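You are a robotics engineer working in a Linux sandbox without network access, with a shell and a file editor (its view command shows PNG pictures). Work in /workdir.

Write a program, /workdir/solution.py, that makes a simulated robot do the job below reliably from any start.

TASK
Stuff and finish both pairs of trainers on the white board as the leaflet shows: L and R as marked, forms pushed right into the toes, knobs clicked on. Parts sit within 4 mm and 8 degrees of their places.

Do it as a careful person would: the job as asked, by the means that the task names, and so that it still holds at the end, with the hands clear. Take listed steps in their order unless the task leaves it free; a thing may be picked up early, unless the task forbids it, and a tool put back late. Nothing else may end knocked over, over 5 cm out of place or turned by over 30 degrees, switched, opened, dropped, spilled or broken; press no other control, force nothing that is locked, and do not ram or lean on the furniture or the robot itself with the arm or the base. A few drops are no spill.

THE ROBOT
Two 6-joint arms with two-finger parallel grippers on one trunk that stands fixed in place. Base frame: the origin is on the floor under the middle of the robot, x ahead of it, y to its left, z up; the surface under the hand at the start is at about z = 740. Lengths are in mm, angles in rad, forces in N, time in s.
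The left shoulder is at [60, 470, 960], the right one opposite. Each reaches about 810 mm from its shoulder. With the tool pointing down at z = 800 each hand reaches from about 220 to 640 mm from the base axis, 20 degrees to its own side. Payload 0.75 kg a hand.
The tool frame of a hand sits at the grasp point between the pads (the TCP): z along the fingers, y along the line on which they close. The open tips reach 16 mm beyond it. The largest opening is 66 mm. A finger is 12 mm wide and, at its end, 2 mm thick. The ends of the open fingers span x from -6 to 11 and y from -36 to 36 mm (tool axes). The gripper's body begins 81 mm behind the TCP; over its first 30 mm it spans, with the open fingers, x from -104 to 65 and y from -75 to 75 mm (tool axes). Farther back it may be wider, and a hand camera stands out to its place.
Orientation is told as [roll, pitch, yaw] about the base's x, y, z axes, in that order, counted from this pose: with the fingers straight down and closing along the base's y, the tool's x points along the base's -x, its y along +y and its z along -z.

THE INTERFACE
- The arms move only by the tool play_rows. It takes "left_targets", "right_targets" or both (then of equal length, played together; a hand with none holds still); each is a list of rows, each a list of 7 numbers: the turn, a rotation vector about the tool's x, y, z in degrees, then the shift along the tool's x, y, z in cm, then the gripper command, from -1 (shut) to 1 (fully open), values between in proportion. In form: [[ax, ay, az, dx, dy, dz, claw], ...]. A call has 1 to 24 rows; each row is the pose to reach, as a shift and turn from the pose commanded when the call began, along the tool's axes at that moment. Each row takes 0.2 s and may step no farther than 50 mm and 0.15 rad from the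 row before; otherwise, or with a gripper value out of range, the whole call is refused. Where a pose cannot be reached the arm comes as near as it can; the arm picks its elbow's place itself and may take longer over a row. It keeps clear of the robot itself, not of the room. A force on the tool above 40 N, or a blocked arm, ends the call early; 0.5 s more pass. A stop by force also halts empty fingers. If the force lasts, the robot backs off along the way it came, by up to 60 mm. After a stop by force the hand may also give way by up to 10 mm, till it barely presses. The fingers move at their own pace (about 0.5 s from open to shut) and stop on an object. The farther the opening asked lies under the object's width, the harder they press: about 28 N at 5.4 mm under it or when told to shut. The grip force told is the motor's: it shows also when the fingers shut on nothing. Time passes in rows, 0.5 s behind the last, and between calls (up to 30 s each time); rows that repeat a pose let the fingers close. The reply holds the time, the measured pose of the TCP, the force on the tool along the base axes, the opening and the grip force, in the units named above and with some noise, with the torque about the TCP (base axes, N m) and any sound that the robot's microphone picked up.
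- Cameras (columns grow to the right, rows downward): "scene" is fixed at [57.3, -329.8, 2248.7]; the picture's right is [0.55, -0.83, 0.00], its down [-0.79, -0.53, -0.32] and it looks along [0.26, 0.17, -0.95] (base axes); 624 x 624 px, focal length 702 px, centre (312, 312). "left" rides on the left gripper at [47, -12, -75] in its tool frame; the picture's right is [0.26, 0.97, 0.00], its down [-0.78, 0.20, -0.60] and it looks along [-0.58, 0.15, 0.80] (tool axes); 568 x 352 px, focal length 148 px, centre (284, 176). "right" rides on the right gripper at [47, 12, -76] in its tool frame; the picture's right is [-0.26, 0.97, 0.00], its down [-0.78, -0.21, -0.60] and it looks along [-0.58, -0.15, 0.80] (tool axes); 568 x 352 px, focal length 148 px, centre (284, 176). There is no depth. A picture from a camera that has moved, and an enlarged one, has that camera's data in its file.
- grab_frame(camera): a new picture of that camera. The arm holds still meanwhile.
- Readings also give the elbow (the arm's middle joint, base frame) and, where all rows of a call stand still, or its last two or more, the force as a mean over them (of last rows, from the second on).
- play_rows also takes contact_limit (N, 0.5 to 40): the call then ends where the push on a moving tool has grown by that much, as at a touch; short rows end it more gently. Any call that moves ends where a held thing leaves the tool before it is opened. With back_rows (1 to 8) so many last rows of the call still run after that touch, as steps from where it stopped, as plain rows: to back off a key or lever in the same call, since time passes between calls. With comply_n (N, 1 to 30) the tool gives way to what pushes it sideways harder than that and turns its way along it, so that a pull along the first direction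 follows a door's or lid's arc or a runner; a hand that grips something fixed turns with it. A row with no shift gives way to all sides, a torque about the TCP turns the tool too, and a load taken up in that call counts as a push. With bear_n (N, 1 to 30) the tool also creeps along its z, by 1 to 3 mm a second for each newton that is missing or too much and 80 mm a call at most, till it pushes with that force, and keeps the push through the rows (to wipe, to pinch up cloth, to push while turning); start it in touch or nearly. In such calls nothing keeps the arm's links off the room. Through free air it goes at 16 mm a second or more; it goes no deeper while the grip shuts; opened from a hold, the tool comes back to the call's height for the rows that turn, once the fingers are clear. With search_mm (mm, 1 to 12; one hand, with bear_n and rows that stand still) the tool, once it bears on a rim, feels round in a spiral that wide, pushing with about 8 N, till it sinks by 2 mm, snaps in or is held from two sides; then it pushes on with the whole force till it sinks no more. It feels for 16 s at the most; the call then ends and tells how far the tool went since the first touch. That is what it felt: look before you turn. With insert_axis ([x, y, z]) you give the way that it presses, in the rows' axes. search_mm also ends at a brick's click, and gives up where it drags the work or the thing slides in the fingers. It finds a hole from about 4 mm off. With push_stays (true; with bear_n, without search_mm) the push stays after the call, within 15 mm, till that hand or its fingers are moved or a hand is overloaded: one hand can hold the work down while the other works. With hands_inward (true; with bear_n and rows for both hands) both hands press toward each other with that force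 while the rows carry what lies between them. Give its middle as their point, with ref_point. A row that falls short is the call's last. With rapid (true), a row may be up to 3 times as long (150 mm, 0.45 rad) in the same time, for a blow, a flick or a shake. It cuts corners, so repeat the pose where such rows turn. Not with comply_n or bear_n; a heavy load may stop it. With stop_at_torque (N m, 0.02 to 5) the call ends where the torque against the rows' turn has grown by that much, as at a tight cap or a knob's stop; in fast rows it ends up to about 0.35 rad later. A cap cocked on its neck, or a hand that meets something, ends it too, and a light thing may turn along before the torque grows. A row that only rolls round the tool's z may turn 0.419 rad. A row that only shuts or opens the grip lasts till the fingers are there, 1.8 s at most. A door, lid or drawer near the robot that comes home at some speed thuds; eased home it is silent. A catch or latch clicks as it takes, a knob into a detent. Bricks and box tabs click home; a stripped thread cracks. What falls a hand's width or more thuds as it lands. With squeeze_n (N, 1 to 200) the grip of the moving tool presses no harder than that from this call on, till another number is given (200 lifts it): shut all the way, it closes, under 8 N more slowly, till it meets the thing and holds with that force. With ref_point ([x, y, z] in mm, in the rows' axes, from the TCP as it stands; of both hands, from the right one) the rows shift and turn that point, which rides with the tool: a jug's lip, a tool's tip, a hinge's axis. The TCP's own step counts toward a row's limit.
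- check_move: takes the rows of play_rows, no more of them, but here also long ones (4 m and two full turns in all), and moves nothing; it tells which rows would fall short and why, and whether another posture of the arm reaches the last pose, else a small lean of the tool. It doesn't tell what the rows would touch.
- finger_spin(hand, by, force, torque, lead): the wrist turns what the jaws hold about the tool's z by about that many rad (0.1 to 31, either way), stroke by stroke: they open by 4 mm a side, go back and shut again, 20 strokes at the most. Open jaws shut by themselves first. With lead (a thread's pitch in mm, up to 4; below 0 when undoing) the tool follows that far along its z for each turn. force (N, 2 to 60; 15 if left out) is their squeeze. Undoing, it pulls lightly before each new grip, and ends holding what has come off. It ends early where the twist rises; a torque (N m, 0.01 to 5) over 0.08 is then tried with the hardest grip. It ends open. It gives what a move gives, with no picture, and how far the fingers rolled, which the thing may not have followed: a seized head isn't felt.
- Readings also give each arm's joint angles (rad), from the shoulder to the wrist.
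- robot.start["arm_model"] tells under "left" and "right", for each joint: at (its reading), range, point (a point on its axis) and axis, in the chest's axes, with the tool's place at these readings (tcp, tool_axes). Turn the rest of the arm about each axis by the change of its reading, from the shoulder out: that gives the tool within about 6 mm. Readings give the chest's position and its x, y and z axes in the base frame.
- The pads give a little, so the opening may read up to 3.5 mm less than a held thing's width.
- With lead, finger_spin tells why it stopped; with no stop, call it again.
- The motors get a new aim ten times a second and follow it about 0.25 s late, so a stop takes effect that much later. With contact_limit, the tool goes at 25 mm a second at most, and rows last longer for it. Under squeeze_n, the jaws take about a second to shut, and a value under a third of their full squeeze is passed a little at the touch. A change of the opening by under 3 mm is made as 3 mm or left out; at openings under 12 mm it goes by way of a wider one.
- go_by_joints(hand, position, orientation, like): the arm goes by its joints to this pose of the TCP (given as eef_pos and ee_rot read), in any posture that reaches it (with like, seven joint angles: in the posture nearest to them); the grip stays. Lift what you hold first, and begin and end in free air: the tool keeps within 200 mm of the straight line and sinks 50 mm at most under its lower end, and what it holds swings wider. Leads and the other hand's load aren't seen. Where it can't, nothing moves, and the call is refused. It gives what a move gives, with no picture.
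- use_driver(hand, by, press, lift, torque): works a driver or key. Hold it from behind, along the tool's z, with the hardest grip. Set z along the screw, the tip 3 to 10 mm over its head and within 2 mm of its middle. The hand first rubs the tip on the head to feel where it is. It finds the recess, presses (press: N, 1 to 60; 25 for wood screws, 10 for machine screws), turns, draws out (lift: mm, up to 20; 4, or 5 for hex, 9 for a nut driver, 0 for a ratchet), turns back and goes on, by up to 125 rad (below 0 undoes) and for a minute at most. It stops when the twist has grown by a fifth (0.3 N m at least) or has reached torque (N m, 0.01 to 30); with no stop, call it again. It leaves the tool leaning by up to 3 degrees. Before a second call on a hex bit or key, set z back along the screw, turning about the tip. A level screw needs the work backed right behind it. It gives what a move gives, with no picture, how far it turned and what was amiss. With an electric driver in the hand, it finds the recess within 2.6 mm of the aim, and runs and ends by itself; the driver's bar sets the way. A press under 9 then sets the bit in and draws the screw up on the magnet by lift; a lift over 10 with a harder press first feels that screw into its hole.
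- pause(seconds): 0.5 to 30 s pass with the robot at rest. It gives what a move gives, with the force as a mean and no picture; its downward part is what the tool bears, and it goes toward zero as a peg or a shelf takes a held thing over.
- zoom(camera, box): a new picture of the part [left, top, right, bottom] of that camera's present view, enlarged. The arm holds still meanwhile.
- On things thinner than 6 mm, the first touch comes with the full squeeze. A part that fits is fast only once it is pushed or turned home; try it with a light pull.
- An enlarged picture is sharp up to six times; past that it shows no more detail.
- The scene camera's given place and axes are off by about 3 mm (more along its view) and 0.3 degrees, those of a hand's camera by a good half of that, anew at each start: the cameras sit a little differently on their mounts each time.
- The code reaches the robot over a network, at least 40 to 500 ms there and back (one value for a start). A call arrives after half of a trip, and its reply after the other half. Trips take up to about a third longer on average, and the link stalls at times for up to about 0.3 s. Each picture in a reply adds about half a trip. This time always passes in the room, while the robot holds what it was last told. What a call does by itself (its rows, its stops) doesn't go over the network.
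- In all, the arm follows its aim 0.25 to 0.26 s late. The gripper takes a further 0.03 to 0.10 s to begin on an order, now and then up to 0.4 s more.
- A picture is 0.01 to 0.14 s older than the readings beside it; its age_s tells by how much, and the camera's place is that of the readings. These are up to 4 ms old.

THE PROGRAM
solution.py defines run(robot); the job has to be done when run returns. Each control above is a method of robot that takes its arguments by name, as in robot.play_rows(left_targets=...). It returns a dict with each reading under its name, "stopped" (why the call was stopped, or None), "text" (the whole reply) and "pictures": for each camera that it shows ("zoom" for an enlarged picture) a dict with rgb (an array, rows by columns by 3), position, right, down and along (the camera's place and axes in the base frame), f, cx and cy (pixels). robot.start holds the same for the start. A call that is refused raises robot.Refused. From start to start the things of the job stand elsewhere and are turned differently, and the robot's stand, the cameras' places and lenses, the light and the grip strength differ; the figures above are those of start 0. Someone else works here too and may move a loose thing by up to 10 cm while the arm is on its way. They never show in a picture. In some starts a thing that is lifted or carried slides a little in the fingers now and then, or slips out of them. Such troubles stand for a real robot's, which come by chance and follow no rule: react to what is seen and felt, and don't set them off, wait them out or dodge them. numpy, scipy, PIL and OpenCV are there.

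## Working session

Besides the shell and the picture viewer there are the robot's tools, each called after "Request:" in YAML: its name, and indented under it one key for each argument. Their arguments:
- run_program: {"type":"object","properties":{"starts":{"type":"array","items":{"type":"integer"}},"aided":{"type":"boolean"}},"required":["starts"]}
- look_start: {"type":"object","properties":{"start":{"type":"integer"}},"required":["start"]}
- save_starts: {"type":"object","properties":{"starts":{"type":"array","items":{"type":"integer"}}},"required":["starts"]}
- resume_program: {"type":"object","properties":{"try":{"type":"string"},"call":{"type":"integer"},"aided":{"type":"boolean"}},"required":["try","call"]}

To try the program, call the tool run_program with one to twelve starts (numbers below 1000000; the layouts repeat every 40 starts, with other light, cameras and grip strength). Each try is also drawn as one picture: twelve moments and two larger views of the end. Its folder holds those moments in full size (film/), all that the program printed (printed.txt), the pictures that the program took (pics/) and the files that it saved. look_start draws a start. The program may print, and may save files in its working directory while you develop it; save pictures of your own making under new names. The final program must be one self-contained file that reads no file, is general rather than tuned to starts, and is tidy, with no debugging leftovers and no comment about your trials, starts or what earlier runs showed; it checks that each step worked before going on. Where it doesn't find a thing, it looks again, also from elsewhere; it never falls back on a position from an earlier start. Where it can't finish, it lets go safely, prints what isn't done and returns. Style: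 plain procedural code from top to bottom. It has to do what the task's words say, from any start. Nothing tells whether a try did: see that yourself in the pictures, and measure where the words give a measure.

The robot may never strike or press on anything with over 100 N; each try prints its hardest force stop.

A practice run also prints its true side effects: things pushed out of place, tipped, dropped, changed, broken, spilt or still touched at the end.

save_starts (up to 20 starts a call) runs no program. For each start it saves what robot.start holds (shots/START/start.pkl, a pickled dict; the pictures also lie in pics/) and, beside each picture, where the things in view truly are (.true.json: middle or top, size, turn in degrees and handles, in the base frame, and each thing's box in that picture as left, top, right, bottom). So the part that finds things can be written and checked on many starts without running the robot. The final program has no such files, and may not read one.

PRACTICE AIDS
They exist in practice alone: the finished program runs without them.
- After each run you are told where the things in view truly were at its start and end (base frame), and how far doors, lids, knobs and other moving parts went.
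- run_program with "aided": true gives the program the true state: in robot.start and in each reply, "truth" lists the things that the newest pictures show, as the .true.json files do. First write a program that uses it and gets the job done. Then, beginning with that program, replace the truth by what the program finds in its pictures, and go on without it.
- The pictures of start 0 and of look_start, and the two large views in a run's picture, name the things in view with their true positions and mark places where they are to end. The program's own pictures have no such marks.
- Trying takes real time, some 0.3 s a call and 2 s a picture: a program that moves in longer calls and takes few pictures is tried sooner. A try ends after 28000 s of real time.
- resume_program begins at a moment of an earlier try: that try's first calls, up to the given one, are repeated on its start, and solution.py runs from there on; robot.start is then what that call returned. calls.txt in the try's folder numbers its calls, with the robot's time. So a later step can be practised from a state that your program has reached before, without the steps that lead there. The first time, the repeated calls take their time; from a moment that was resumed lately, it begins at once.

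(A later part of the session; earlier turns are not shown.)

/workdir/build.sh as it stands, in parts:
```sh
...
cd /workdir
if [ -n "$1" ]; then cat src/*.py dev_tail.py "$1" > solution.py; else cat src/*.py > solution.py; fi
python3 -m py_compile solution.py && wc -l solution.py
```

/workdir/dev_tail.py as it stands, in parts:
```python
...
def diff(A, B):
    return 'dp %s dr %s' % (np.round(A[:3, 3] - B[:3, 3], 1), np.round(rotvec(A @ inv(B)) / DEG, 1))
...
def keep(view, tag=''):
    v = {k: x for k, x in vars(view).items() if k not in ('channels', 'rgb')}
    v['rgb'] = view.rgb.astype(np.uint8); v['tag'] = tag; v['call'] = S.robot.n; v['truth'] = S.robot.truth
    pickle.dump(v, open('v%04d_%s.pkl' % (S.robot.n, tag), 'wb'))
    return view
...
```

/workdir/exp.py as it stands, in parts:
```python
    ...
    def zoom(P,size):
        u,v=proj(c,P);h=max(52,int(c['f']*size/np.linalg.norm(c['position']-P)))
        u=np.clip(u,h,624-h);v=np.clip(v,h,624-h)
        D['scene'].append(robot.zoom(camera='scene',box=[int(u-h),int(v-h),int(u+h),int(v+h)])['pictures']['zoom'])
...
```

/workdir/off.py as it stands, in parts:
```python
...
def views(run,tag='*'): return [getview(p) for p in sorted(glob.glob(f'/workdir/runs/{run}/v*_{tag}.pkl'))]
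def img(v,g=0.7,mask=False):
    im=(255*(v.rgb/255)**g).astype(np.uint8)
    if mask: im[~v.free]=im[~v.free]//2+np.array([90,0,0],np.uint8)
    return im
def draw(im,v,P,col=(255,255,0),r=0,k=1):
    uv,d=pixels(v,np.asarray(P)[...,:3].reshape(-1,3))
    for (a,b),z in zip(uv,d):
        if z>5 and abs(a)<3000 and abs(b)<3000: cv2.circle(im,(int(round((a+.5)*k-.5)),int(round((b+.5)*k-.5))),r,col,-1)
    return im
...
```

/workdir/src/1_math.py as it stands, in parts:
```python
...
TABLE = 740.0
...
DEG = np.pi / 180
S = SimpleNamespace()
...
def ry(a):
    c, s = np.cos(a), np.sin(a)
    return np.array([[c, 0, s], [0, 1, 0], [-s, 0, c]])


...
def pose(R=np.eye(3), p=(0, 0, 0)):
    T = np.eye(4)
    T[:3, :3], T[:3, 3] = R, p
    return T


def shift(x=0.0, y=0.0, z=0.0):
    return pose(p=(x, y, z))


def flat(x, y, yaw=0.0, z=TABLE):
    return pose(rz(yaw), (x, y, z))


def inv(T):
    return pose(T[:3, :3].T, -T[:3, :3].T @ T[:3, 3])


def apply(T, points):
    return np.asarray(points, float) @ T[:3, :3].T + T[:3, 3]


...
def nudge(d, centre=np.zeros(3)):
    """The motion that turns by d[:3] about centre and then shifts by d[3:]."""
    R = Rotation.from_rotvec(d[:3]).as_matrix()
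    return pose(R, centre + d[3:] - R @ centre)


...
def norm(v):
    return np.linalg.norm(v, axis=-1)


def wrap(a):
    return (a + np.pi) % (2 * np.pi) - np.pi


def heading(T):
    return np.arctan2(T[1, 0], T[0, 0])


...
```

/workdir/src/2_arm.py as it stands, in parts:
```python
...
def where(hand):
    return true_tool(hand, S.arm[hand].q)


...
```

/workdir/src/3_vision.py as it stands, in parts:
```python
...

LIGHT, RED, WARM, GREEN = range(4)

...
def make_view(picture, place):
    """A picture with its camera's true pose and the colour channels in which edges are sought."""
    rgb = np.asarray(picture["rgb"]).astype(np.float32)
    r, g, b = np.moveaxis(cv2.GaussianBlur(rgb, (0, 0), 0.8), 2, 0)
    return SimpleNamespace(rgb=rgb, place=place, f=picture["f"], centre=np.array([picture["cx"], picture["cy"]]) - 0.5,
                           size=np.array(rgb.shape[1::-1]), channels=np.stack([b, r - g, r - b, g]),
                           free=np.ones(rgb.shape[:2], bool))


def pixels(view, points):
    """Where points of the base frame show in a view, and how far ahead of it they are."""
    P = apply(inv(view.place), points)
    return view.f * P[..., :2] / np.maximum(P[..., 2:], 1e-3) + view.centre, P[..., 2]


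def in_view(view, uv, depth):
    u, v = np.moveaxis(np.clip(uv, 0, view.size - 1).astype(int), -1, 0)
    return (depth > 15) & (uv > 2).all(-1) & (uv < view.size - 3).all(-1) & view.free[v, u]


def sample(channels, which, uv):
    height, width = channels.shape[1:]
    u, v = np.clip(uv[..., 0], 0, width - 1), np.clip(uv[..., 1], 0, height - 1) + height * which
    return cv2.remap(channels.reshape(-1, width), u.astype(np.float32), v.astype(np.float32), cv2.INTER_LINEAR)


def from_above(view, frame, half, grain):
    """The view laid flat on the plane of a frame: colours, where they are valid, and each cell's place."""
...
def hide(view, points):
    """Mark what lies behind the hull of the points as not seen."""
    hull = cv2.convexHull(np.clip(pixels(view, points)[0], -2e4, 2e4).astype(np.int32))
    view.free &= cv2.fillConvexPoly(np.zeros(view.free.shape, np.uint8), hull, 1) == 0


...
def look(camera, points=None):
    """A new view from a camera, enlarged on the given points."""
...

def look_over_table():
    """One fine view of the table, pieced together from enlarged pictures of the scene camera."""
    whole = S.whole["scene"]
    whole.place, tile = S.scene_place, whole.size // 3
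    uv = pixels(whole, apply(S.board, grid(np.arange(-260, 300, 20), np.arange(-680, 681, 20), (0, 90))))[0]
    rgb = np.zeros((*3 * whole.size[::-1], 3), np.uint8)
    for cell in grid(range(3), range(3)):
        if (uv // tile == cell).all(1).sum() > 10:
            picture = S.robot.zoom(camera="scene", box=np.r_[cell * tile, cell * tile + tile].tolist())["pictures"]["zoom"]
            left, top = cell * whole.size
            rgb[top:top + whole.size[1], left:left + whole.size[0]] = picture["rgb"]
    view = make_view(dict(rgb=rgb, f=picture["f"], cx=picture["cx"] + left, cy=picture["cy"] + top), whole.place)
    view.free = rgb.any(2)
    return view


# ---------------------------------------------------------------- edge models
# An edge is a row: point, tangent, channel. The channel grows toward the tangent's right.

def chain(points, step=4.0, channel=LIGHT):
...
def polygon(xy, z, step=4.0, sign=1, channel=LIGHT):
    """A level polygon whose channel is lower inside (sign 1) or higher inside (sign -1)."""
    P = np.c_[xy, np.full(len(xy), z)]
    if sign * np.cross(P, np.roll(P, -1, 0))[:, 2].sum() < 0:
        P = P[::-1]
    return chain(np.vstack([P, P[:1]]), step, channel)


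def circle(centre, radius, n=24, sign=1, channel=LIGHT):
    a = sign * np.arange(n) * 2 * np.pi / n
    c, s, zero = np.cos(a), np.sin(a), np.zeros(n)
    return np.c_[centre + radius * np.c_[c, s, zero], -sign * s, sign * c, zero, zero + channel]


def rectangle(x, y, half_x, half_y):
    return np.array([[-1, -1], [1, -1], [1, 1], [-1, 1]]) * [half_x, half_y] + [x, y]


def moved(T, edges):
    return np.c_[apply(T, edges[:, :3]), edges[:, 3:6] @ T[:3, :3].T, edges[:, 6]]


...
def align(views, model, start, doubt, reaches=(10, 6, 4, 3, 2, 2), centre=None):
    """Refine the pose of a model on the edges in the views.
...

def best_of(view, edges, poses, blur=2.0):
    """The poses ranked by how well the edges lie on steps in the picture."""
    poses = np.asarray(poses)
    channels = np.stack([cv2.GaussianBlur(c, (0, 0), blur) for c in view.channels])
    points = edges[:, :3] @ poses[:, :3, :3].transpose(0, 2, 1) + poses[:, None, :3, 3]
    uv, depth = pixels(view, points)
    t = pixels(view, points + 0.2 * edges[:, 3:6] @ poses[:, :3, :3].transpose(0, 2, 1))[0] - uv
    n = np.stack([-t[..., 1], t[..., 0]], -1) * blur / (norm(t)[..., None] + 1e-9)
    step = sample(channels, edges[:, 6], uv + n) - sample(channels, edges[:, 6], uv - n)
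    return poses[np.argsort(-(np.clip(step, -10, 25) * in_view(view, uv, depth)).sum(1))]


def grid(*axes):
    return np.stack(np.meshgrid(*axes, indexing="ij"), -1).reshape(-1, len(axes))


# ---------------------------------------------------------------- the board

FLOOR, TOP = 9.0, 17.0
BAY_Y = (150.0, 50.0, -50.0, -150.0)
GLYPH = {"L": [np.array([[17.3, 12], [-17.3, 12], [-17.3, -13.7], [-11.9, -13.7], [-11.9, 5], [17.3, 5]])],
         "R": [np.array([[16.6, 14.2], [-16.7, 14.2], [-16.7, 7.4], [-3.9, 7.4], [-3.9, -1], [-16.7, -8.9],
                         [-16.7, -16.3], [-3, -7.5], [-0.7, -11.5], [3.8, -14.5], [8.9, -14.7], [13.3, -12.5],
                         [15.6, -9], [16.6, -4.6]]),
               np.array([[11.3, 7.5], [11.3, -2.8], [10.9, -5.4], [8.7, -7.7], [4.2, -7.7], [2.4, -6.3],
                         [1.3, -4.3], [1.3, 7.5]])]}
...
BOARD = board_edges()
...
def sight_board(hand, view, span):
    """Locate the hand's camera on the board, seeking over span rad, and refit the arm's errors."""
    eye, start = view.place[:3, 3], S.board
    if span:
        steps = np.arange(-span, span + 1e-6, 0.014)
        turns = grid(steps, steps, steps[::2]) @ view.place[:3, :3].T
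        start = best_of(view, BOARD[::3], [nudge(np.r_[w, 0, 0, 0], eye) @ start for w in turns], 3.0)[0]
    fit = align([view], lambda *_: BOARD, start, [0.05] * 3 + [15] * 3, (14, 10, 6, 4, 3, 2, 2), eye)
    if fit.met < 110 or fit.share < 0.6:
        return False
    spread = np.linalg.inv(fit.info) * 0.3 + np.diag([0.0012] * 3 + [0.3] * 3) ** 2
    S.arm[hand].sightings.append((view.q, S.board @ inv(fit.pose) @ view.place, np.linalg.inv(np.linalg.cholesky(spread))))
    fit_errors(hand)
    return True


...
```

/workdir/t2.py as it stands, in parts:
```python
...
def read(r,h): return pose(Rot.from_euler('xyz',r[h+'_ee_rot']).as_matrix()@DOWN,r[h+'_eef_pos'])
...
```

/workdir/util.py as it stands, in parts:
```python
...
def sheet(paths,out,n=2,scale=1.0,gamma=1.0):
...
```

View /workdir/w/a.png

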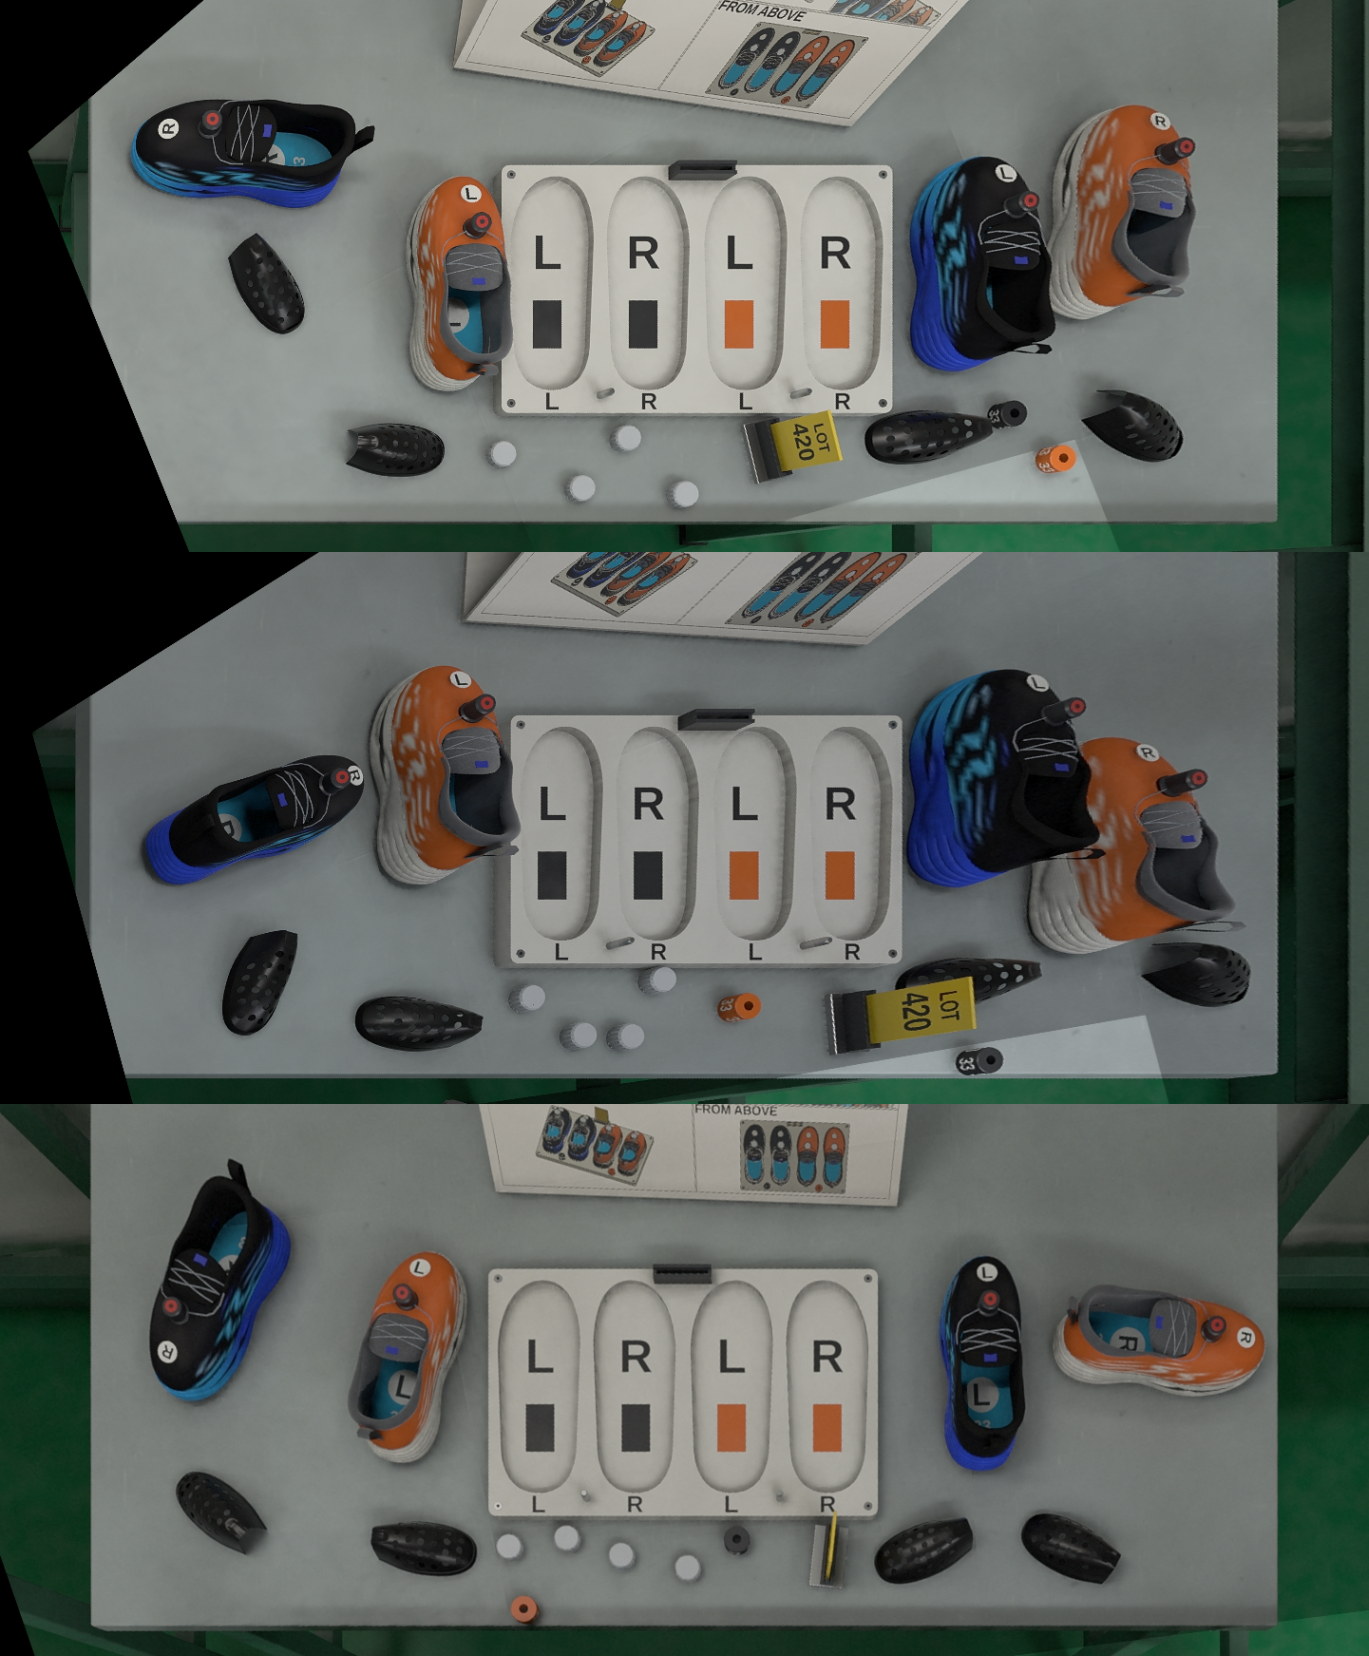

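```bash
cd /workdir && python3 - <<'EOF'
s=open('src/3_vision.py').read()
a=s.index('def look_over_table'); b=s.index('# ---------------------------------------------------------------- edge models')
s=s[:a]+'''def look_over_table():
    """One fine view of the table, pieced together from evenly exposed enlargements of the scene camera."""
    whole = look("scene")
    uv = pixels(whole, apply(S.board, grid(np.arange(-240, 300, 20), np.arange(-620, 621, 20), (0, 90))))[0]
    rgb, tile = np.zeros((*3 * whole.size[::-1], 3), np.float32), whole.size // 3
    for cell in grid(range(3), range(3)):
        if (uv // tile == cell).all(1).sum() > 3:
            box, (left, top) = np.r_[cell * tile, cell * tile + tile], cell * whole.size
            part = S.robot.zoom(camera="scene", box=box.tolist())["pictures"]["zoom"]["rgb"]
            gain = whole.rgb[box[1]:box[3], box[0]:box[2]].mean((0, 1)) / np.mean(part, (0, 1))
            rgb[top:top + whole.size[1], left:left + whole.size[0]] = gain * part
    cx, cy = 3 * (whole.centre + 0.5)
    view = make_view(dict(rgb=rgb, f=3 * whole.f, cx=cx, cy=cy), whole.place)
    view.free = rgb.any(2)
    return view


'''+s[b:]
a=s.index('def best_of'); b=s.index('def grid')
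s=s[:a]+'''def rate(view, edges, poses, blur):
    """How well the edges lie on steps in the picture, at each of the poses."""
    if blur not in view.blurred:
        view.blurred[blur] = np.stack([cv2.GaussianBlur(c, (0, 0), blur) for c in view.channels])
    turns = poses[:, :3, :3].transpose(0, 2, 1)
    points = edges[:, :3] @ turns + poses[:, None, :3, 3]
    uv, depth = pixels(view, points)
    t = pixels(view, points + 0.2 * edges[:, 3:6] @ turns)[0] - uv
    n = np.stack([-t[..., 1], t[..., 0]], -1) * blur / (norm(t)[..., None] + 1e-9)
    step = sample(view.blurred[blur], edges[:, 6], uv + n) - sample(view.blurred[blur], edges[:, 6], uv - n)
    return (np.clip(step, -10, 25) * in_view(view, uv, depth)).mean(1)


'''+s[b:]
s=s.replace('''        start = best_of(view, BOARD[::3], [nudge(np.r_[w, 0, 0, 0], eye) @ start for w in turns], 3.0)[0]
''','''        poses = np.array([nudge(np.r_[w, 0, 0, 0], eye) @ start for w in turns])
        start = poses[rate(view, BOARD[::3], poses, 3).argmax()]
''')
s=s.replace("free=np.ones(rgb.shape[:2], bool))","free=np.ones(rgb.shape[:2], bool), blurred={})")
s=s.replace("LIGHT, RED, WARM, GREEN = range(4)","LIGHT, RED, WARM, BLUE = range(4)").replace("np.stack([b, r - g, r - b, g])","np.stack([b, r - g, r - b, b - g])")
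a=s.index('def grid'); b=s.index('# ---------------------------------------------------------------- the board')
g=s[a:b]; s=s[:a]+s[b:]
open('src/3_vision.py','w').write(s)
s=open('src/1_math.py').read()
s=s.replace("def wrap(a):",g+"def wrap(a):")
open('src/1_math.py','w').write(s)
s=open('dev_tail.py').read()
s=s.replace("if k not in ('channels', 'rgb')","if k not in ('channels', 'rgb', 'blurred')").replace("view.rgb.astype(np.uint8)","np.clip(view.rgb, 0, 255).astype(np.uint8)")
open('dev_tail.py','w').write(s)
EOF
git init -q 2>/dev/null; printf 'runs\nshots\nw\n__pycache__\npics\nstart0\n' > .gitignore; git add -A >/dev/null 2>&1; git -c user.name=x -c user.email=x@x commit -qm wip; git mv src/4_survey.py src/6_ready.py
cat > src/4_things.py <<'EOF'


# ---------------------------------------------------------------- the things
# Each kind has a solid (points on its surface) and a model that gives its edges for a view.

POST = np.array([41.4, 0, 77.6])
DISC = pose(ry(0.23), (79.6, 0, 53.9))
LABEL = np.array([-14.2, 0, 71.5])
KNOB_ON = 68.0
CARD_IN_STAND = 5.0


def block(low, high, step=2.0):
    return grid(*[np.linspace(a, b, int((b - a) / step) + 2) for a, b in zip(low, high)])


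def drum(radius, height, centre=(0, 0, 0)):
    r, a, z = grid(np.linspace(0, radius, 8), np.arange(48) * np.pi / 24, (0, height)).T
    return np.c_[r * np.cos(a), r * np.sin(a), z] + centre


def shoe_solid():
    stations = [-105, -100, -90, -75, -55, -30, -10, 20, 45, 77, 97, 107, 111]
    x, u = grid(np.arange(-105, 111.1, 2), np.linspace(-1, 1, 41)).T
    y = u * np.interp(x, stations, [2, 15, 27, 35, 37.5, 35, 33.5, 38, 40, 35, 24, 14, 2])
    z = np.interp(x, stations, [40, 70, 81, 77, 65, 64, 72, 68, 63, 54, 46, 38, 30]) * (1 - 0.4 * u ** 12)
    collar = (x < -18) & (np.minimum((x + 45) / 44, 0) ** 2 + (y / 30) ** 2 < 1)
    return np.vstack([np.c_[x, y, np.where(collar, 19, z)], np.c_[x, y, 0 * z],
                      block((-111, -7, 90), (-96, 7, 94)), drum(10.3, 15.6, POST - [0, 0, 15.6])])


def form_solid():
    stations = [-51, -40, -25, -10, 5, 20, 32, 42, 48, 51]
    x, a = grid(np.r_[np.arange(-51, 44, 2.5), 44:51.1], np.linspace(0, np.pi, 41)).T
    w = np.interp(x, stations, [17.6, 20.9, 25.2, 27.4, 27.5, 25.9, 22.8, 17.4, 10, 1.5])
    h = np.interp(x, stations, [31, 33, 31.5, 28.8, 24.7, 20, 15, 10, 7, 6.5])
    return np.vstack([np.c_[x, (w - 1) * np.sign(np.cos(a)) * abs(np.cos(a)) ** 0.5, 6.3 + (h - 6.3) * np.sin(a) ** 3],
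                      np.c_[x, w * np.cos(a), 0 * x], np.c_[x, w * np.sign(np.cos(a)), 0 * x + 5]])


SOLID = {"shoe": shoe_solid(), "form": form_solid(), "knob": drum(13.4, 11.5), "ring": drum(13.2, 14),
         "card": block((-1.5, -25, 0), (1.5, 25, 75)),
         "stand": np.vstack([block((-18, -32, 0), (18, 32, 4)), block((-7, -30, 4), (7, 30, 19))])}


def outline(view, T, points, sign=1, channel=LIGHT):
    """The edges where a convex solid ends in a view."""
    ring = cv2.convexHull(pixels(view, apply(T, points))[0].astype(np.float32), returnPoints=False)[::sign, 0]
    corners = points[np.r_[ring, ring[0]]]
    along = np.r_[0, np.cumsum(norm(np.diff(corners, axis=0)))]
    even = np.linspace(0, along[-1], 65)
    return chain(np.c_[[np.interp(even, along, c) for c in corners.T]].T, 1e3, channel)


def unhidden(view, T, edges, solid):
    """The edges that a convex part of the same thing does not cover."""
    hull = cv2.convexHull(pixels(view, apply(T, solid))[0].astype(np.float32))
    return edges[[cv2.pointPolygonTest(hull, tuple(uv), False) < 0 for uv in pixels(view, apply(T, edges[:, :3]))[0]]]


def shoe_edges(shoe, view, T):
    aside = {"L": -1.6, "R": 1.6}.get(shoe.side, 0)
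    disc = moved(shift(y=aside) @ DISC, circle(np.zeros(3), 10.1, 32, -1))
    label = polygon(rectangle(*LABEL[:2], 3.25, 6), LABEL[2], 2, -1, BLUE)
    if shoe.knob:
        return np.vstack([unhidden(view, T, disc, SOLID["knob"] + [POST[0], 0, KNOB_ON]), label,
                          circle([POST[0], 0, KNOB_ON + 11.5], 12.3, 32, -1)])
    return np.vstack([unhidden(view, T, disc, drum(11, 16, POST - [0, 0, 16])), label,
                      circle(POST, 5.86, 24, -1, RED), circle(POST, 2.3, 8, 1, RED)])


def edges_of(thing, view, T):
    if thing.kind == "shoe":
        return shoe_edges(thing, view, T)
    if thing.kind == "knob":
        return circle([0, 0, 11.5], 12.3, 48, -1)
    if thing.kind == "card":
        edges = outline(view, T, grid((-1.5, 1.5), (-25, 25), (0, 75)), -1, WARM)
        return edges[edges[:, 2] > 17]
    return outline(view, T, SOLID[thing.kind])


def new_thing(kind, T, colour=None):
    return SimpleNamespace(kind=kind, pose=T, colour=colour, side=None, knob=False, form=False)


def name_of(thing):
    return " ".join(word for word in (thing.colour, thing.side, thing.kind) if word)


def solid_of(thing):
    """The thing's surface in the base frame."""
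    parts = [SOLID[thing.kind]] + [SOLID["knob"] + [POST[0], 0, KNOB_ON]] * thing.knob
    return apply(thing.pose, np.vstack(parts))


# ---------------------------------------------------------------- finding things

def fineness(view, p):
    """Pixels to a mm at a point."""
    return view.f / max(pixels(view, p)[1], 20)


def search(view, thing, radius, turn):
    """The thing's best rough pose within a radius and a turn of the pose that it is taken to have."""
    step = max(radius / 6, 1.0)
    steps = np.arange(-radius, radius + 0.1, step)
    slides = np.array([shift(x, y) for x, y in grid(steps, steps)])
    pivot = apply(thing.pose, POST * (thing.kind == "shoe"))
    blur, found = int(np.clip(0.7 * step * fineness(view, pivot), 1.5, 8)), []
    for yaw in np.linspace(-turn, turn, 2 * int(turn / (0.05 if thing.kind == "shoe" else 0.1)) + 1):
        T = nudge(np.r_[0, 0, yaw, 0, 0, 0], pivot) @ thing.pose
        rating = rate(view, edges_of(thing, view, T), slides @ T, blur)
        found.append((rating.max(), slides[rating.argmax()] @ T))
    return max(found, key=lambda f: f[0])[1]


def refine(views, thing, T, tilt=0.001, rise=0.1, slide=5.0):
    """Fit the thing's edges from a rough pose."""
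    pivot = apply(T, POST * (thing.kind == "shoe"))
    first = np.clip(3.5 * fineness(views[0], pivot), 4, 16)
    turn = 1e-4 if thing.kind in ("knob", "ring") else 0.1
    return align(views, lambda view, T: edges_of(thing, view, T), T, [tilt, tilt, turn, slide, slide, rise],
                 np.round(np.geomspace(first, max(2, first / 3.5), 5)), pivot)


def colours_at(view, points):
    uv, depth = pixels(view, points)
    u, v = np.clip(uv, 0, view.size - 1).round().astype(int).T
    return view.rgb[v, u][in_view(view, uv, depth)]


def shades(rgb, table):
    """How much each pixel has of the colours that tell the things apart, from 0 to 1."""
    r, g, b = np.moveaxis(rgb / table + 0.03, -1, 0)
    warm, reddish = (r - b) / (r + b), (r - g) / (r + g)
    levels = dict(black=(0.62 - np.maximum(r, b)) / 0.15, orange=np.minimum(warm - 0.2, reddish - 0.14) / 0.08,
                  yellow=np.minimum(warm - 0.2, 0.17 - reddish) / 0.08, red=(reddish - 0.1) / 0.25,
                  blue=((b - g) / (b + g) - 0.08) / 0.15, white=(np.minimum(g, b) - 0.6) / 1.2)
    return {name: np.clip(level, 0, 1) for name, level in levels.items()}


def table_colour(view):
    points = apply(S.board, grid(np.arange(-225, 120, 10), np.arange(-560, 561, 10), [0]))
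    rgb = colours_at(view, points[(abs(points - S.board[:3, 3])[:, :2] > [135, 210]).any(1)])
    grey = rgb[np.ptp(rgb, axis=1) < 0.3 * rgb.max(1)]
    return np.percentile(grey, 60, axis=0) if len(grey) else np.full(3, 128.0)


def round_mean(level, inner, outer):
    r = norm(grid(np.arange(-outer, outer + 1), np.arange(-outer, outer + 1))).reshape(2 * outer + 1, -1)
    ring = ((r >= inner) & (r <= outer)).astype(np.float32)
    return cv2.filter2D(level.astype(np.float32), -1, ring / ring.sum())


def seeds(view, table, height, colour, inside, outside, least):
    """Places on the table where a ring of a colour at some height stands out from the ring around it, best first."""
    rgb, valid, points = from_above(view, S.board @ shift(30, 0, height), (270, 620), 1.0)
    level = shades(rgb, table)[colour] * valid
    score = round_mean(level, *inside) - round_mean(level, *outside)
    peaks = (score > least) & (score == cv2.dilate(score, np.ones((25, 25)))) & valid
    return points[peaks][np.argsort(-score[peaks])][:12]


def ground(p):
    """The height on which a small thing would lie at a place."""
    x, y, _ = apply(inv(S.board), p)
    in_bay = np.hypot(max(abs(x) - 68, 0), min(abs(y - np.array(BAY_Y)))) < 42
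    return TABLE + (0 if abs(x) > 128 or abs(y) > 202 else BAY_FLOOR if in_bay else BOARD_TOP)


def on_ground(view, seed, height):
    """Slide a seed along its ray to that height over the ground, and give the ground there."""
    eye = view.place[:3, 3]
    z = ground(eye + (seed - eye) * (eye[2] - TABLE - BAY_FLOOR - height) / (eye[2] - seed[2]))
    return *(eye + (seed - eye) * (eye[2] - z - height) / (eye[2] - seed[2]))[:2], z


def share_of(view, table, colour, points):
    rgb = colours_at(view, points)
    return shades(rgb, table)[colour].mean() if len(rgb) else 0.0


def read_side(view, T):
    """The letter on a shoe's disc, and how sure it is."""
    scores = {}
    for side, aside in (("L", -1.6), ("R", 1.6)):
        rgb, _, _ = from_above(view, T @ shift(y=aside) @ DISC, (8, 8), 0.25)
        drawing = np.ones((53, 53), np.float32)
        for i, xy in enumerate(GLYPH[side]):
            cv2.fillPoly(drawing, [np.round(26 - 4 * DISC_LETTER * xy[:, ::-1]).astype(np.int32)], i)
        drawing = cv2.GaussianBlur(drawing, (0, 0), 2)[:, 4:-4]
        scores[side] = cv2.matchTemplate(np.ascontiguousarray(rgb[..., 1]), drawing, cv2.TM_CCOEFF_NORMED).max()
    return max(scores, key=scores.get), abs(scores["L"] - scores["R"])


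DISC_LETTER = 0.33


def find_shoes(view, table):
    found = []
    for seed in seeds(view, table, POST[2], "red", (3, 5), (7, 9), 0.3):
        x, y, z = on_ground(view, seed, POST[2])
        poses = [flat(x, y, yaw, z) @ shift(-POST[0]) for yaw in np.arange(90) * np.pi / 45]
        marks = [share_of(view, table, "white", apply(T @ DISC, drum(9, 0)[-96::4]))
                 + share_of(view, table, "blue", apply(T, LABEL + block((-2, -4, 0), (2, 4, 0)))) for T in poses]
        shoe = new_thing("shoe", poses[np.argmax(marks)])
        fit = refine([view], shoe, search(view, shoe, 3, 0.1), 0.01, 1)
        if fit.share > 0.6 and fit.met > 35:
            vamp = apply(fit.pose, grid((58, 64, 70), (-18, -14, 14, 18), [54]))
            shoe.colour = "orange" if share_of(view, table, "orange", vamp) > 0.3 else "black"
            shoe.side, shoe.sure = read_side(view, fit.pose)
            shoe.pose, shoe.share = refine([view], shoe, fit.pose, 0.01, 1).pose, fit.share
            found.append(shoe)
    return found


# kind, colour, height of the spot, rings inside and outside, least contrast, search radius and turn
SPOTS = (("card", "yellow", 50, (0, 8), (40, 42), 0.1, 30, np.pi / 2),
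         ("form", "black", 15, (0, 22), (58, 60), 0.35, 24, np.pi),
         ("ring", "orange", 8, (6, 11), (22, 24), 0.4, 8, 0),
         ("ring", "black", 8, (6, 11), (22, 24), 0.35, 8, 0),
         ("knob", "white", 11.5, (0, 10), (14, 16), 0.06, 4, 0))


def looks_right(view, table, thing, fit, colour):
    """Whether a fitted thing shows its edges and its colour."""
    points = SOLID[thing.kind] * [0.8, 0.8, 1]
    top = apply(fit.pose, points[points[:, 2] > 0.7 * points[:, 2].max() - 15 * (thing.kind == "form")])
    share = share_of(view, table, colour, top)
    thing.share = fit.share, fit.met, round(float(share), 2)
    return fit.share > 0.62 and fit.met >= 22 and share > (0.4 if colour == "white" else 0.55)


def find_loose(view, known):
    """The things in a view, other than the known ones."""
    table, found = table_colour(view), []
    for thing in known:
        hide(view, solid_of(thing))
    for shoe in find_shoes(view, table):
        hide(view, solid_of(shoe))
        found.append(shoe)
    for points in fixtures():
        hide(view, points)
    for kind, colour, height, inside, outside, least, radius, turn in SPOTS:
        for seed in seeds(view, table, height, colour, inside, outside, least):
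            if not in_view(view, *pixels(view, seed)):
                continue
            x, y, z = on_ground(view, seed, height)
            thing = new_thing(kind, flat(x, y, 0, z + CARD_IN_STAND * (kind == "card")), colour if kind == "ring" else None)
            fit = refine([view], thing, search(view, thing, radius, turn))
            if looks_right(view, table, thing, fit, colour):
                thing.pose = fit.pose
                found += [thing] + [new_thing("stand", shift(z=-CARD_IN_STAND) @ fit.pose)] * (kind == "card")
                for part in found[-2:]:
                    hide(view, solid_of(part))
    return found


def fixtures():
    """The leaflet, the slot and the bays' colour patches, which are not to be taken for loose things."""
    return [apply(S.board, points) for points in (
        np.vstack([grid([135], (-215, 215), [0]), grid((250, 330), (-235, 235), (0, 290))]),
        grid((110, 128), (-32, 32), (16, 32)), *[grid((-60, -8), (y - 16, y + 16), [FLOOR]) for y in BAY_Y])]
EOF
python3 - <<'EOF'
s=open('/workdir/src/3_vision.py').read()
s=s.replace("FLOOR, TOP = 9.0, 17.0\n","FLOOR, TOP = 9.0, 17.0\nBAY_FLOOR, BOARD_TOP = 8.0, 16.0\n")
open('/workdir/src/3_vision.py','w').write(s)
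EOF
cat > t20.py <<'EOF'
exec(open('/workdir/off.py').read())
import time
def match(found,truth):
    out=[];errs=[]
    T=[t for t in truth if not any(w in t['name'] for w in('tongue','stand','leaflet'))]
    used=set()
    for t in T:
        k={'trainer':'shoe'}.get(t['name'].split()[-1],t['name'].split()[-1])
        c=[f for f in found if f.kind==k and norm(f.pose[:2,3]-t['centre'][:2])<25]
        if not c: out.append('MISS %s %s'%(t['name'],t['centre'])); continue
        f=c[0];used.add(id(f)); dy=wrap(heading(f.pose)-(t['yaw']+90)*DEG)/DEG
        if k=='card': dy=(dy+90)%180-90
        errs.append((f,f.pose[:2,3]-t['centre'][:2],dy if k in('shoe','form','card') else 0,t))
    off=np.median([e[1] for e in errs],0)
    for f,d,dy,t in errs:
        bad=norm(d-off)>3 or abs(dy)>3 or (f.colour and f.colour not in t['name'])
        if bad or VERB: out.append('%s %s d %s yaw %.1f %s %s'%('BAD' if bad else '',name_of(f),d-off,dy,np.round(f.share,2),np.round(getattr(f,'sure',0),2)))
    out+=['FALSE %s %s %s'%(name_of(f),f.pose[:2,3].round(),np.round(f.share,2)) for f in found if id(f) not in used and f.kind!='stand']
    return out+[' '.join(f.colour[0]+f.side+'%.2f'%f.sure for f in sorted(found,key=lambda f:-f.pose[1,3]) if f.kind=='shoe')+' off %s'%off]
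VERB='-v' in sys.argv
for p in [a for a in sys.argv[1:] if a!='-v']:
  for d in sorted(glob.glob('/workdir/runs/'+p)):
    v=views(d.split('/')[-1],'table')[0]; S.board=v.board; v.free=v.rgb.any(2)
    t=time.time();found=find_loose(v,[])
    print(d[-12:],'%.1fs'%(time.time()-t),'\n    '.join(match(found,v.truth)))
EOF
python3 t20.py '038_start*'
```

```text
s/038_start1 5.6s MISS small shoe form [285.0, 421.0, 756.0]
    MISS small shoe form [289.0, 219.0, 756.0]
    MISS small shoe form [315.0, -292.0, 756.0]
    MISS small shoe form [293.0, -433.0, 756.0]
    MISS black size ring [229.0, -149.0, 747.0]
    MISS orange size ring [225.0, -286.0, 747.0]
    MISS yellow lot card [268.0, -203.0, 782.0]
    BAD orange L shoe d [-2.11  0.1 ] yaw -0.2 0.73 0.59
    bR0.58 oL0.54 oL0.59 oR0.60 off [ 0.76 -3.26]
/038_start10 5.4s MISS small shoe form [369.0, 603.0, 756.0]
    MISS small shoe form [329.0, 383.0, 756.0]
    MISS small shoe form [325.0, -134.0, 756.0]
    MISS small shoe form [330.0, -287.0, 756.0]
    MISS black size ring [335.0, 59.0, 747.0]
    MISS orange size ring [263.0, 281.0, 747.0]
    MISS yellow lot card [320.0, -37.0, 782.0]
    MISS white wax crayon [451.0, -843.0, 747.0]
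    bR0.63 oL0.61 bL0.59 oR0.59 off [-4.17  4.48]
/038_start13 4.2s MISS small shoe form [372.0, 548.0, 756.0]
    MISS small shoe form [365.0, 394.0, 756.0]
    MISS small shoe form [386.0, -168.0, 756.0]
    MISS small shoe form [461.0, -306.0, 756.0]
    MISS black size ring [327.0, 24.0, 747.0]
    MISS orange size ring [344.0, 90.0, 747.0]
    MISS yellow lot card [366.0, -57.0, 782.0]
    bR0.63 oL0.60 bL0.61 oR0.62 off [3.41 0.68]
/038_start14 5.1s MISS small shoe form [382.0, 423.0, 756.0]
    MISS small shoe form [448.0, 284.0, 756.0]
    MISS small shoe form [435.0, -261.0, 756.0]
    MISS small shoe form [402.0, -432.0, 756.0]
    MISS black size ring [432.0, -73.0, 747.0]
    MISS orange size ring [367.0, -90.0, 747.0]
    MISS yellow lot card [418.0, -153.0, 782.0]
    bR0.61 oL0.60 bL0.59 oR0.57 off [2.34 7.95]
/038_start18 4.6s MISS small shoe form [409.0, 402.0, 756.0]
    MISS small shoe form [423.0, 249.0, 756.0]
    MISS small shoe form [409.0, -315.0, 756.0]
    MISS small shoe form [406.0, -453.0, 756.0]
    MISS black size ring [378.0, -123.0, 747.0]
    MISS orange size ring [434.0, -84.0, 747.0]
    MISS yellow lot card [426.0, -186.0, 782.0]
    bR0.60 oL0.61 bL0.58 oR0.62 off [-1.88 -5.9 ]
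s/038_start2 4.9s MISS small shoe form [492.0, 503.0, 756.0]
    MISS small shoe form [324.0, 370.0, 756.0]
    MISS small shoe form [337.0, -174.0, 756.0]
    MISS small shoe form [347.0, -405.0, 756.0]
    MISS black size ring [359.0, -266.0, 747.0]
    MISS orange size ring [313.0, -316.0, 747.0]
    MISS yellow lot card [323.0, -18.0, 782.0]
    bR0.60 oL0.58 bL0.61 oR0.55 off [-2.21  1.67]
s/038_start3 4.8s MISS small shoe form [494.0, 424.0, 756.0]
    MISS small shoe form [472.0, 287.0, 756.0]
    MISS small shoe form [407.0, -296.0, 756.0]
    MISS small shoe form [410.0, -450.0, 756.0]
    MISS black size ring [423.0, -135.0, 747.0]
    MISS orange size ring [386.0, -80.0, 747.0]
    MISS yellow lot card [413.0, -195.0, 782.0]
    bR0.60 oL0.60 bL0.57 oR0.62 off [-3.5   3.77]
s/038_start5 5.9s MISS small shoe form [388.0, 520.0, 756.0]
    MISS small shoe form [351.0, 362.0, 756.0]
    MISS small shoe form [390.0, -206.0, 756.0]
    MISS small shoe form [401.0, -468.0, 756.0]
    MISS black size ring [310.0, -232.0, 747.0]
    MISS orange size ring [366.0, 19.0, 747.0]
    MISS yellow lot card [351.0, -101.0, 782.0]
    MISS lacing knob [335.0, 135.0, 746.0]
    bR0.51 oL0.59 bL0.61 oR0.61 off [ 0.42 -1.1 ]
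s/038_start6 3.5s MISS small shoe form [455.0, 475.0, 756.0]
    MISS small shoe form [420.0, 271.0, 756.0]
    MISS small shoe form [409.0, -289.0, 756.0]
    MISS small shoe form [422.0, -424.0, 756.0]
    MISS black size ring [398.0, -86.0, 747.0]
    MISS orange size ring [433.0, -30.0, 747.0]
    MISS yellow lot card [401.0, -145.0, 782.0]
    bR0.63 oL0.60 bL0.58 oR0.61 off [-3.1   1.05]
s/038_start9 3.8s MISS small shoe form [369.0, 351.0, 756.0]
    MISS small shoe form [338.0, 193.0, 756.0]
    MISS small shoe form [314.0, -373.0, 756.0]
    MISS small shoe form [349.0, -532.0, 756.0]
    MISS black size ring [339.0, -186.0, 747.0]
    MISS orange size ring [283.0, -181.0, 747.0]
    MISS yellow lot card [298.0, -252.0, 782.0]
    bR0.60 oL0.61 bL0.58 oR0.58 off [ 0.78 -0.85]bash: git: command not found
bash: git: command not found
```

```bash
cd /workdir && mv src/4_survey.py src/6_ready.py && rm .gitignore && mkdir -p bak && sed -i 's/returnPoints=False)\[::sign, 0\]/returnPoints=False)[::-sign, 0]/; s|orange=np.minimum(warm - 0.2, reddish - 0.14) / 0.08,|orange=np.minimum(warm - 0.2, reddish - 0.14) / 0.08 * (r > 0.5),|; s|yellow=np.minimum(warm - 0.2, 0.17 - reddish) / 0.08,|yellow=np.minimum(warm - 0.2, 0.17 - reddish) / 0.08 * (r > 0.4),|' src/4_things.py && sed -i "s/('tongue','stand','leaflet')/('tongue','stand','leaflet','crayon')/" t20.py && python3 t20.py '038_start*'
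```

```text
s/038_start1 5.1s MISS small shoe form [285.0, 421.0, 756.0]
    MISS small shoe form [289.0, 219.0, 756.0]
    BAD orange L shoe d [-1.48  0.05] yaw -0.2 0.73 0.59
    bR0.58 oL0.54 oL0.59 oR0.60 off [ 0.13 -3.22]
/038_start10 4.5s MISS orange size ring [263.0, 281.0, 747.0]
    bR0.63 oL0.61 bL0.59 oR0.59 off [-4.17  4.48]
/038_start13 3.6s MISS small shoe form [386.0, -168.0, 756.0]
    bR0.63 oL0.60 bL0.61 oR0.62 off [3.42 0.63]
/038_start14 3.2s MISS small shoe form [435.0, -261.0, 756.0]
    bR0.61 oL0.60 bL0.59 oR0.57 off [2.27 8.01]
/038_start18 3.9s MISS black size ring [378.0, -123.0, 747.0]
    MISS orange size ring [434.0, -84.0, 747.0]
    bR0.60 oL0.61 bL0.58 oR0.62 off [-1.81 -5.94]
s/038_start2 4.7s bR0.60 oL0.58 bL0.61 oR0.55 off [-2.4   1.72]
s/038_start3 3.9s MISS black size ring [423.0, -135.0, 747.0]
    MISS orange size ring [386.0, -80.0, 747.0]
    bR0.60 oL0.60 bL0.57 oR0.62 off [-3.33  3.46]
s/038_start5 4.7s MISS black size ring [310.0, -232.0, 747.0]
    MISS lacing knob [335.0, 135.0, 746.0]
    bR0.51 oL0.59 bL0.61 oR0.61 off [ 0.73 -1.67]
s/038_start6 2.9s MISS orange size ring [433.0, -30.0, 747.0]
    bR0.63 oL0.60 bL0.58 oR0.61 off [-3.06  1.01]
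s/038_start9 3.5s MISS orange size ring [283.0, -181.0, 747.0]
    bR0.60 oL0.61 bL0.58 oR0.58 off [ 0.78 -1.07]
```

```bash
cd /workdir && cat > t21.py <<'EOF'
exec(open('/workdir/off.py').read())
cases=eval(sys.argv[1]); ims=[]
lr=looks_right
for s,x,y in cases:
    v=views(f'038_start{s}','table')[0]; S.board=v.board; v.free=v.rgb.any(2)
    im=img(v,.7); uv=pixels(v,np.array([x,y,755.]))[0].astype(int)
    def looks_right(view,table,thing,fit,colour):
        ok=lr(view,table,thing,fit,colour)
        if norm(fit.pose[:2,3]-[x,y])<45:
            print(s,thing.kind,colour,ok,fit.pose[:2,3].round(),np.round(thing.share,2),table.round()); draw(im,v,apply(fit.pose,edges_of(thing,v,fit.pose)[:,:3]))
        return ok
    find_loose(v,[])
    t=table_colour(v); c=colours_at(v,np.array([[x+8,y,754.]])); 
    ims.append(cv2.resize(im[uv[1]-90:uv[1]+90,uv[0]-90:uv[0]+90],None,fx=1.7,fy=1.7))
util.sheet(ims,'/workdir/w/a.png',4,1)
EOF
python3 t21.py "[(1,285,421),(1,491,-329),(10,263,281),(13,386,-168),(18,378,-123),(3,386,-80),(5,310,-232),(5,335,135)]"
```

```text
10 ring orange False [260. 285.] [ 0.44 28.    0.82] [94. 99. 95.]
10 ring black False [260. 285.] [ 0.52 33.    0.31] [94. 99. 95.]
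13 form black False [ 389. -170.] [ 0.59 37.    0.99] [100. 105. 104.]
13 ring black False [ 392. -130.] [ 0.4 25.   1. ] [100. 105. 104.]
13 ring black False [ 379. -206.] [ 0.33 21.    0.94] [100. 105. 104.]
13 ring black False [ 374. -170.] [ 0.33 21.    1.  ] [100. 105. 104.]
13 ring black False [ 407. -168.] [ 0.21 13.    0.92] [100. 105. 104.]
18 ring black False [ 377. -129.] [ 0.86 55.    0.47] [124. 128. 120.]
3 ring orange False [381. -83.] [ 0.34 22.    0.79] [119. 124. 118.]
3 ring orange False [380. -81.] [ 0.33 21.    0.65] [119. 124. 118.]
3 ring orange False [381. -83.] [ 0.33 21.    0.78] [119. 124. 118.]
3 ring orange False [381. -83.] [ 0.38 24.    0.79] [119. 124. 118.]
3 ring orange False [380. -80.] [ 0.38 24.    0.65] [119. 124. 118.]
3 ring orange False [380. -80.] [ 0.38 24.    0.65] [119. 124. 118.]
3 ring orange False [381. -83.] [ 0.36 23.    0.78] [119. 124. 118.]
3 ring orange False [380. -85.] [ 0.31 20.    0.77] [119. 124. 118.]
3 ring orange False [380. -80.] [ 0.34 22.    0.66] [119. 124. 118.]
3 ring orange False [380. -80.] [ 0.38 24.    0.65] [119. 124. 118.]
3 ring orange False [381. -83.] [ 0.41 26.    0.79] [119. 124. 118.]
3 ring orange False [381. -83.] [ 0.39 25.    0.79] [119. 124. 118.]
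5 form black False [ 289. -220.] [ 0.16 10.    0.7 ] [90. 95. 96.]
5 knob white False [336. 133.] [ 0.6  29.    0.68] [90. 95. 96.]
```

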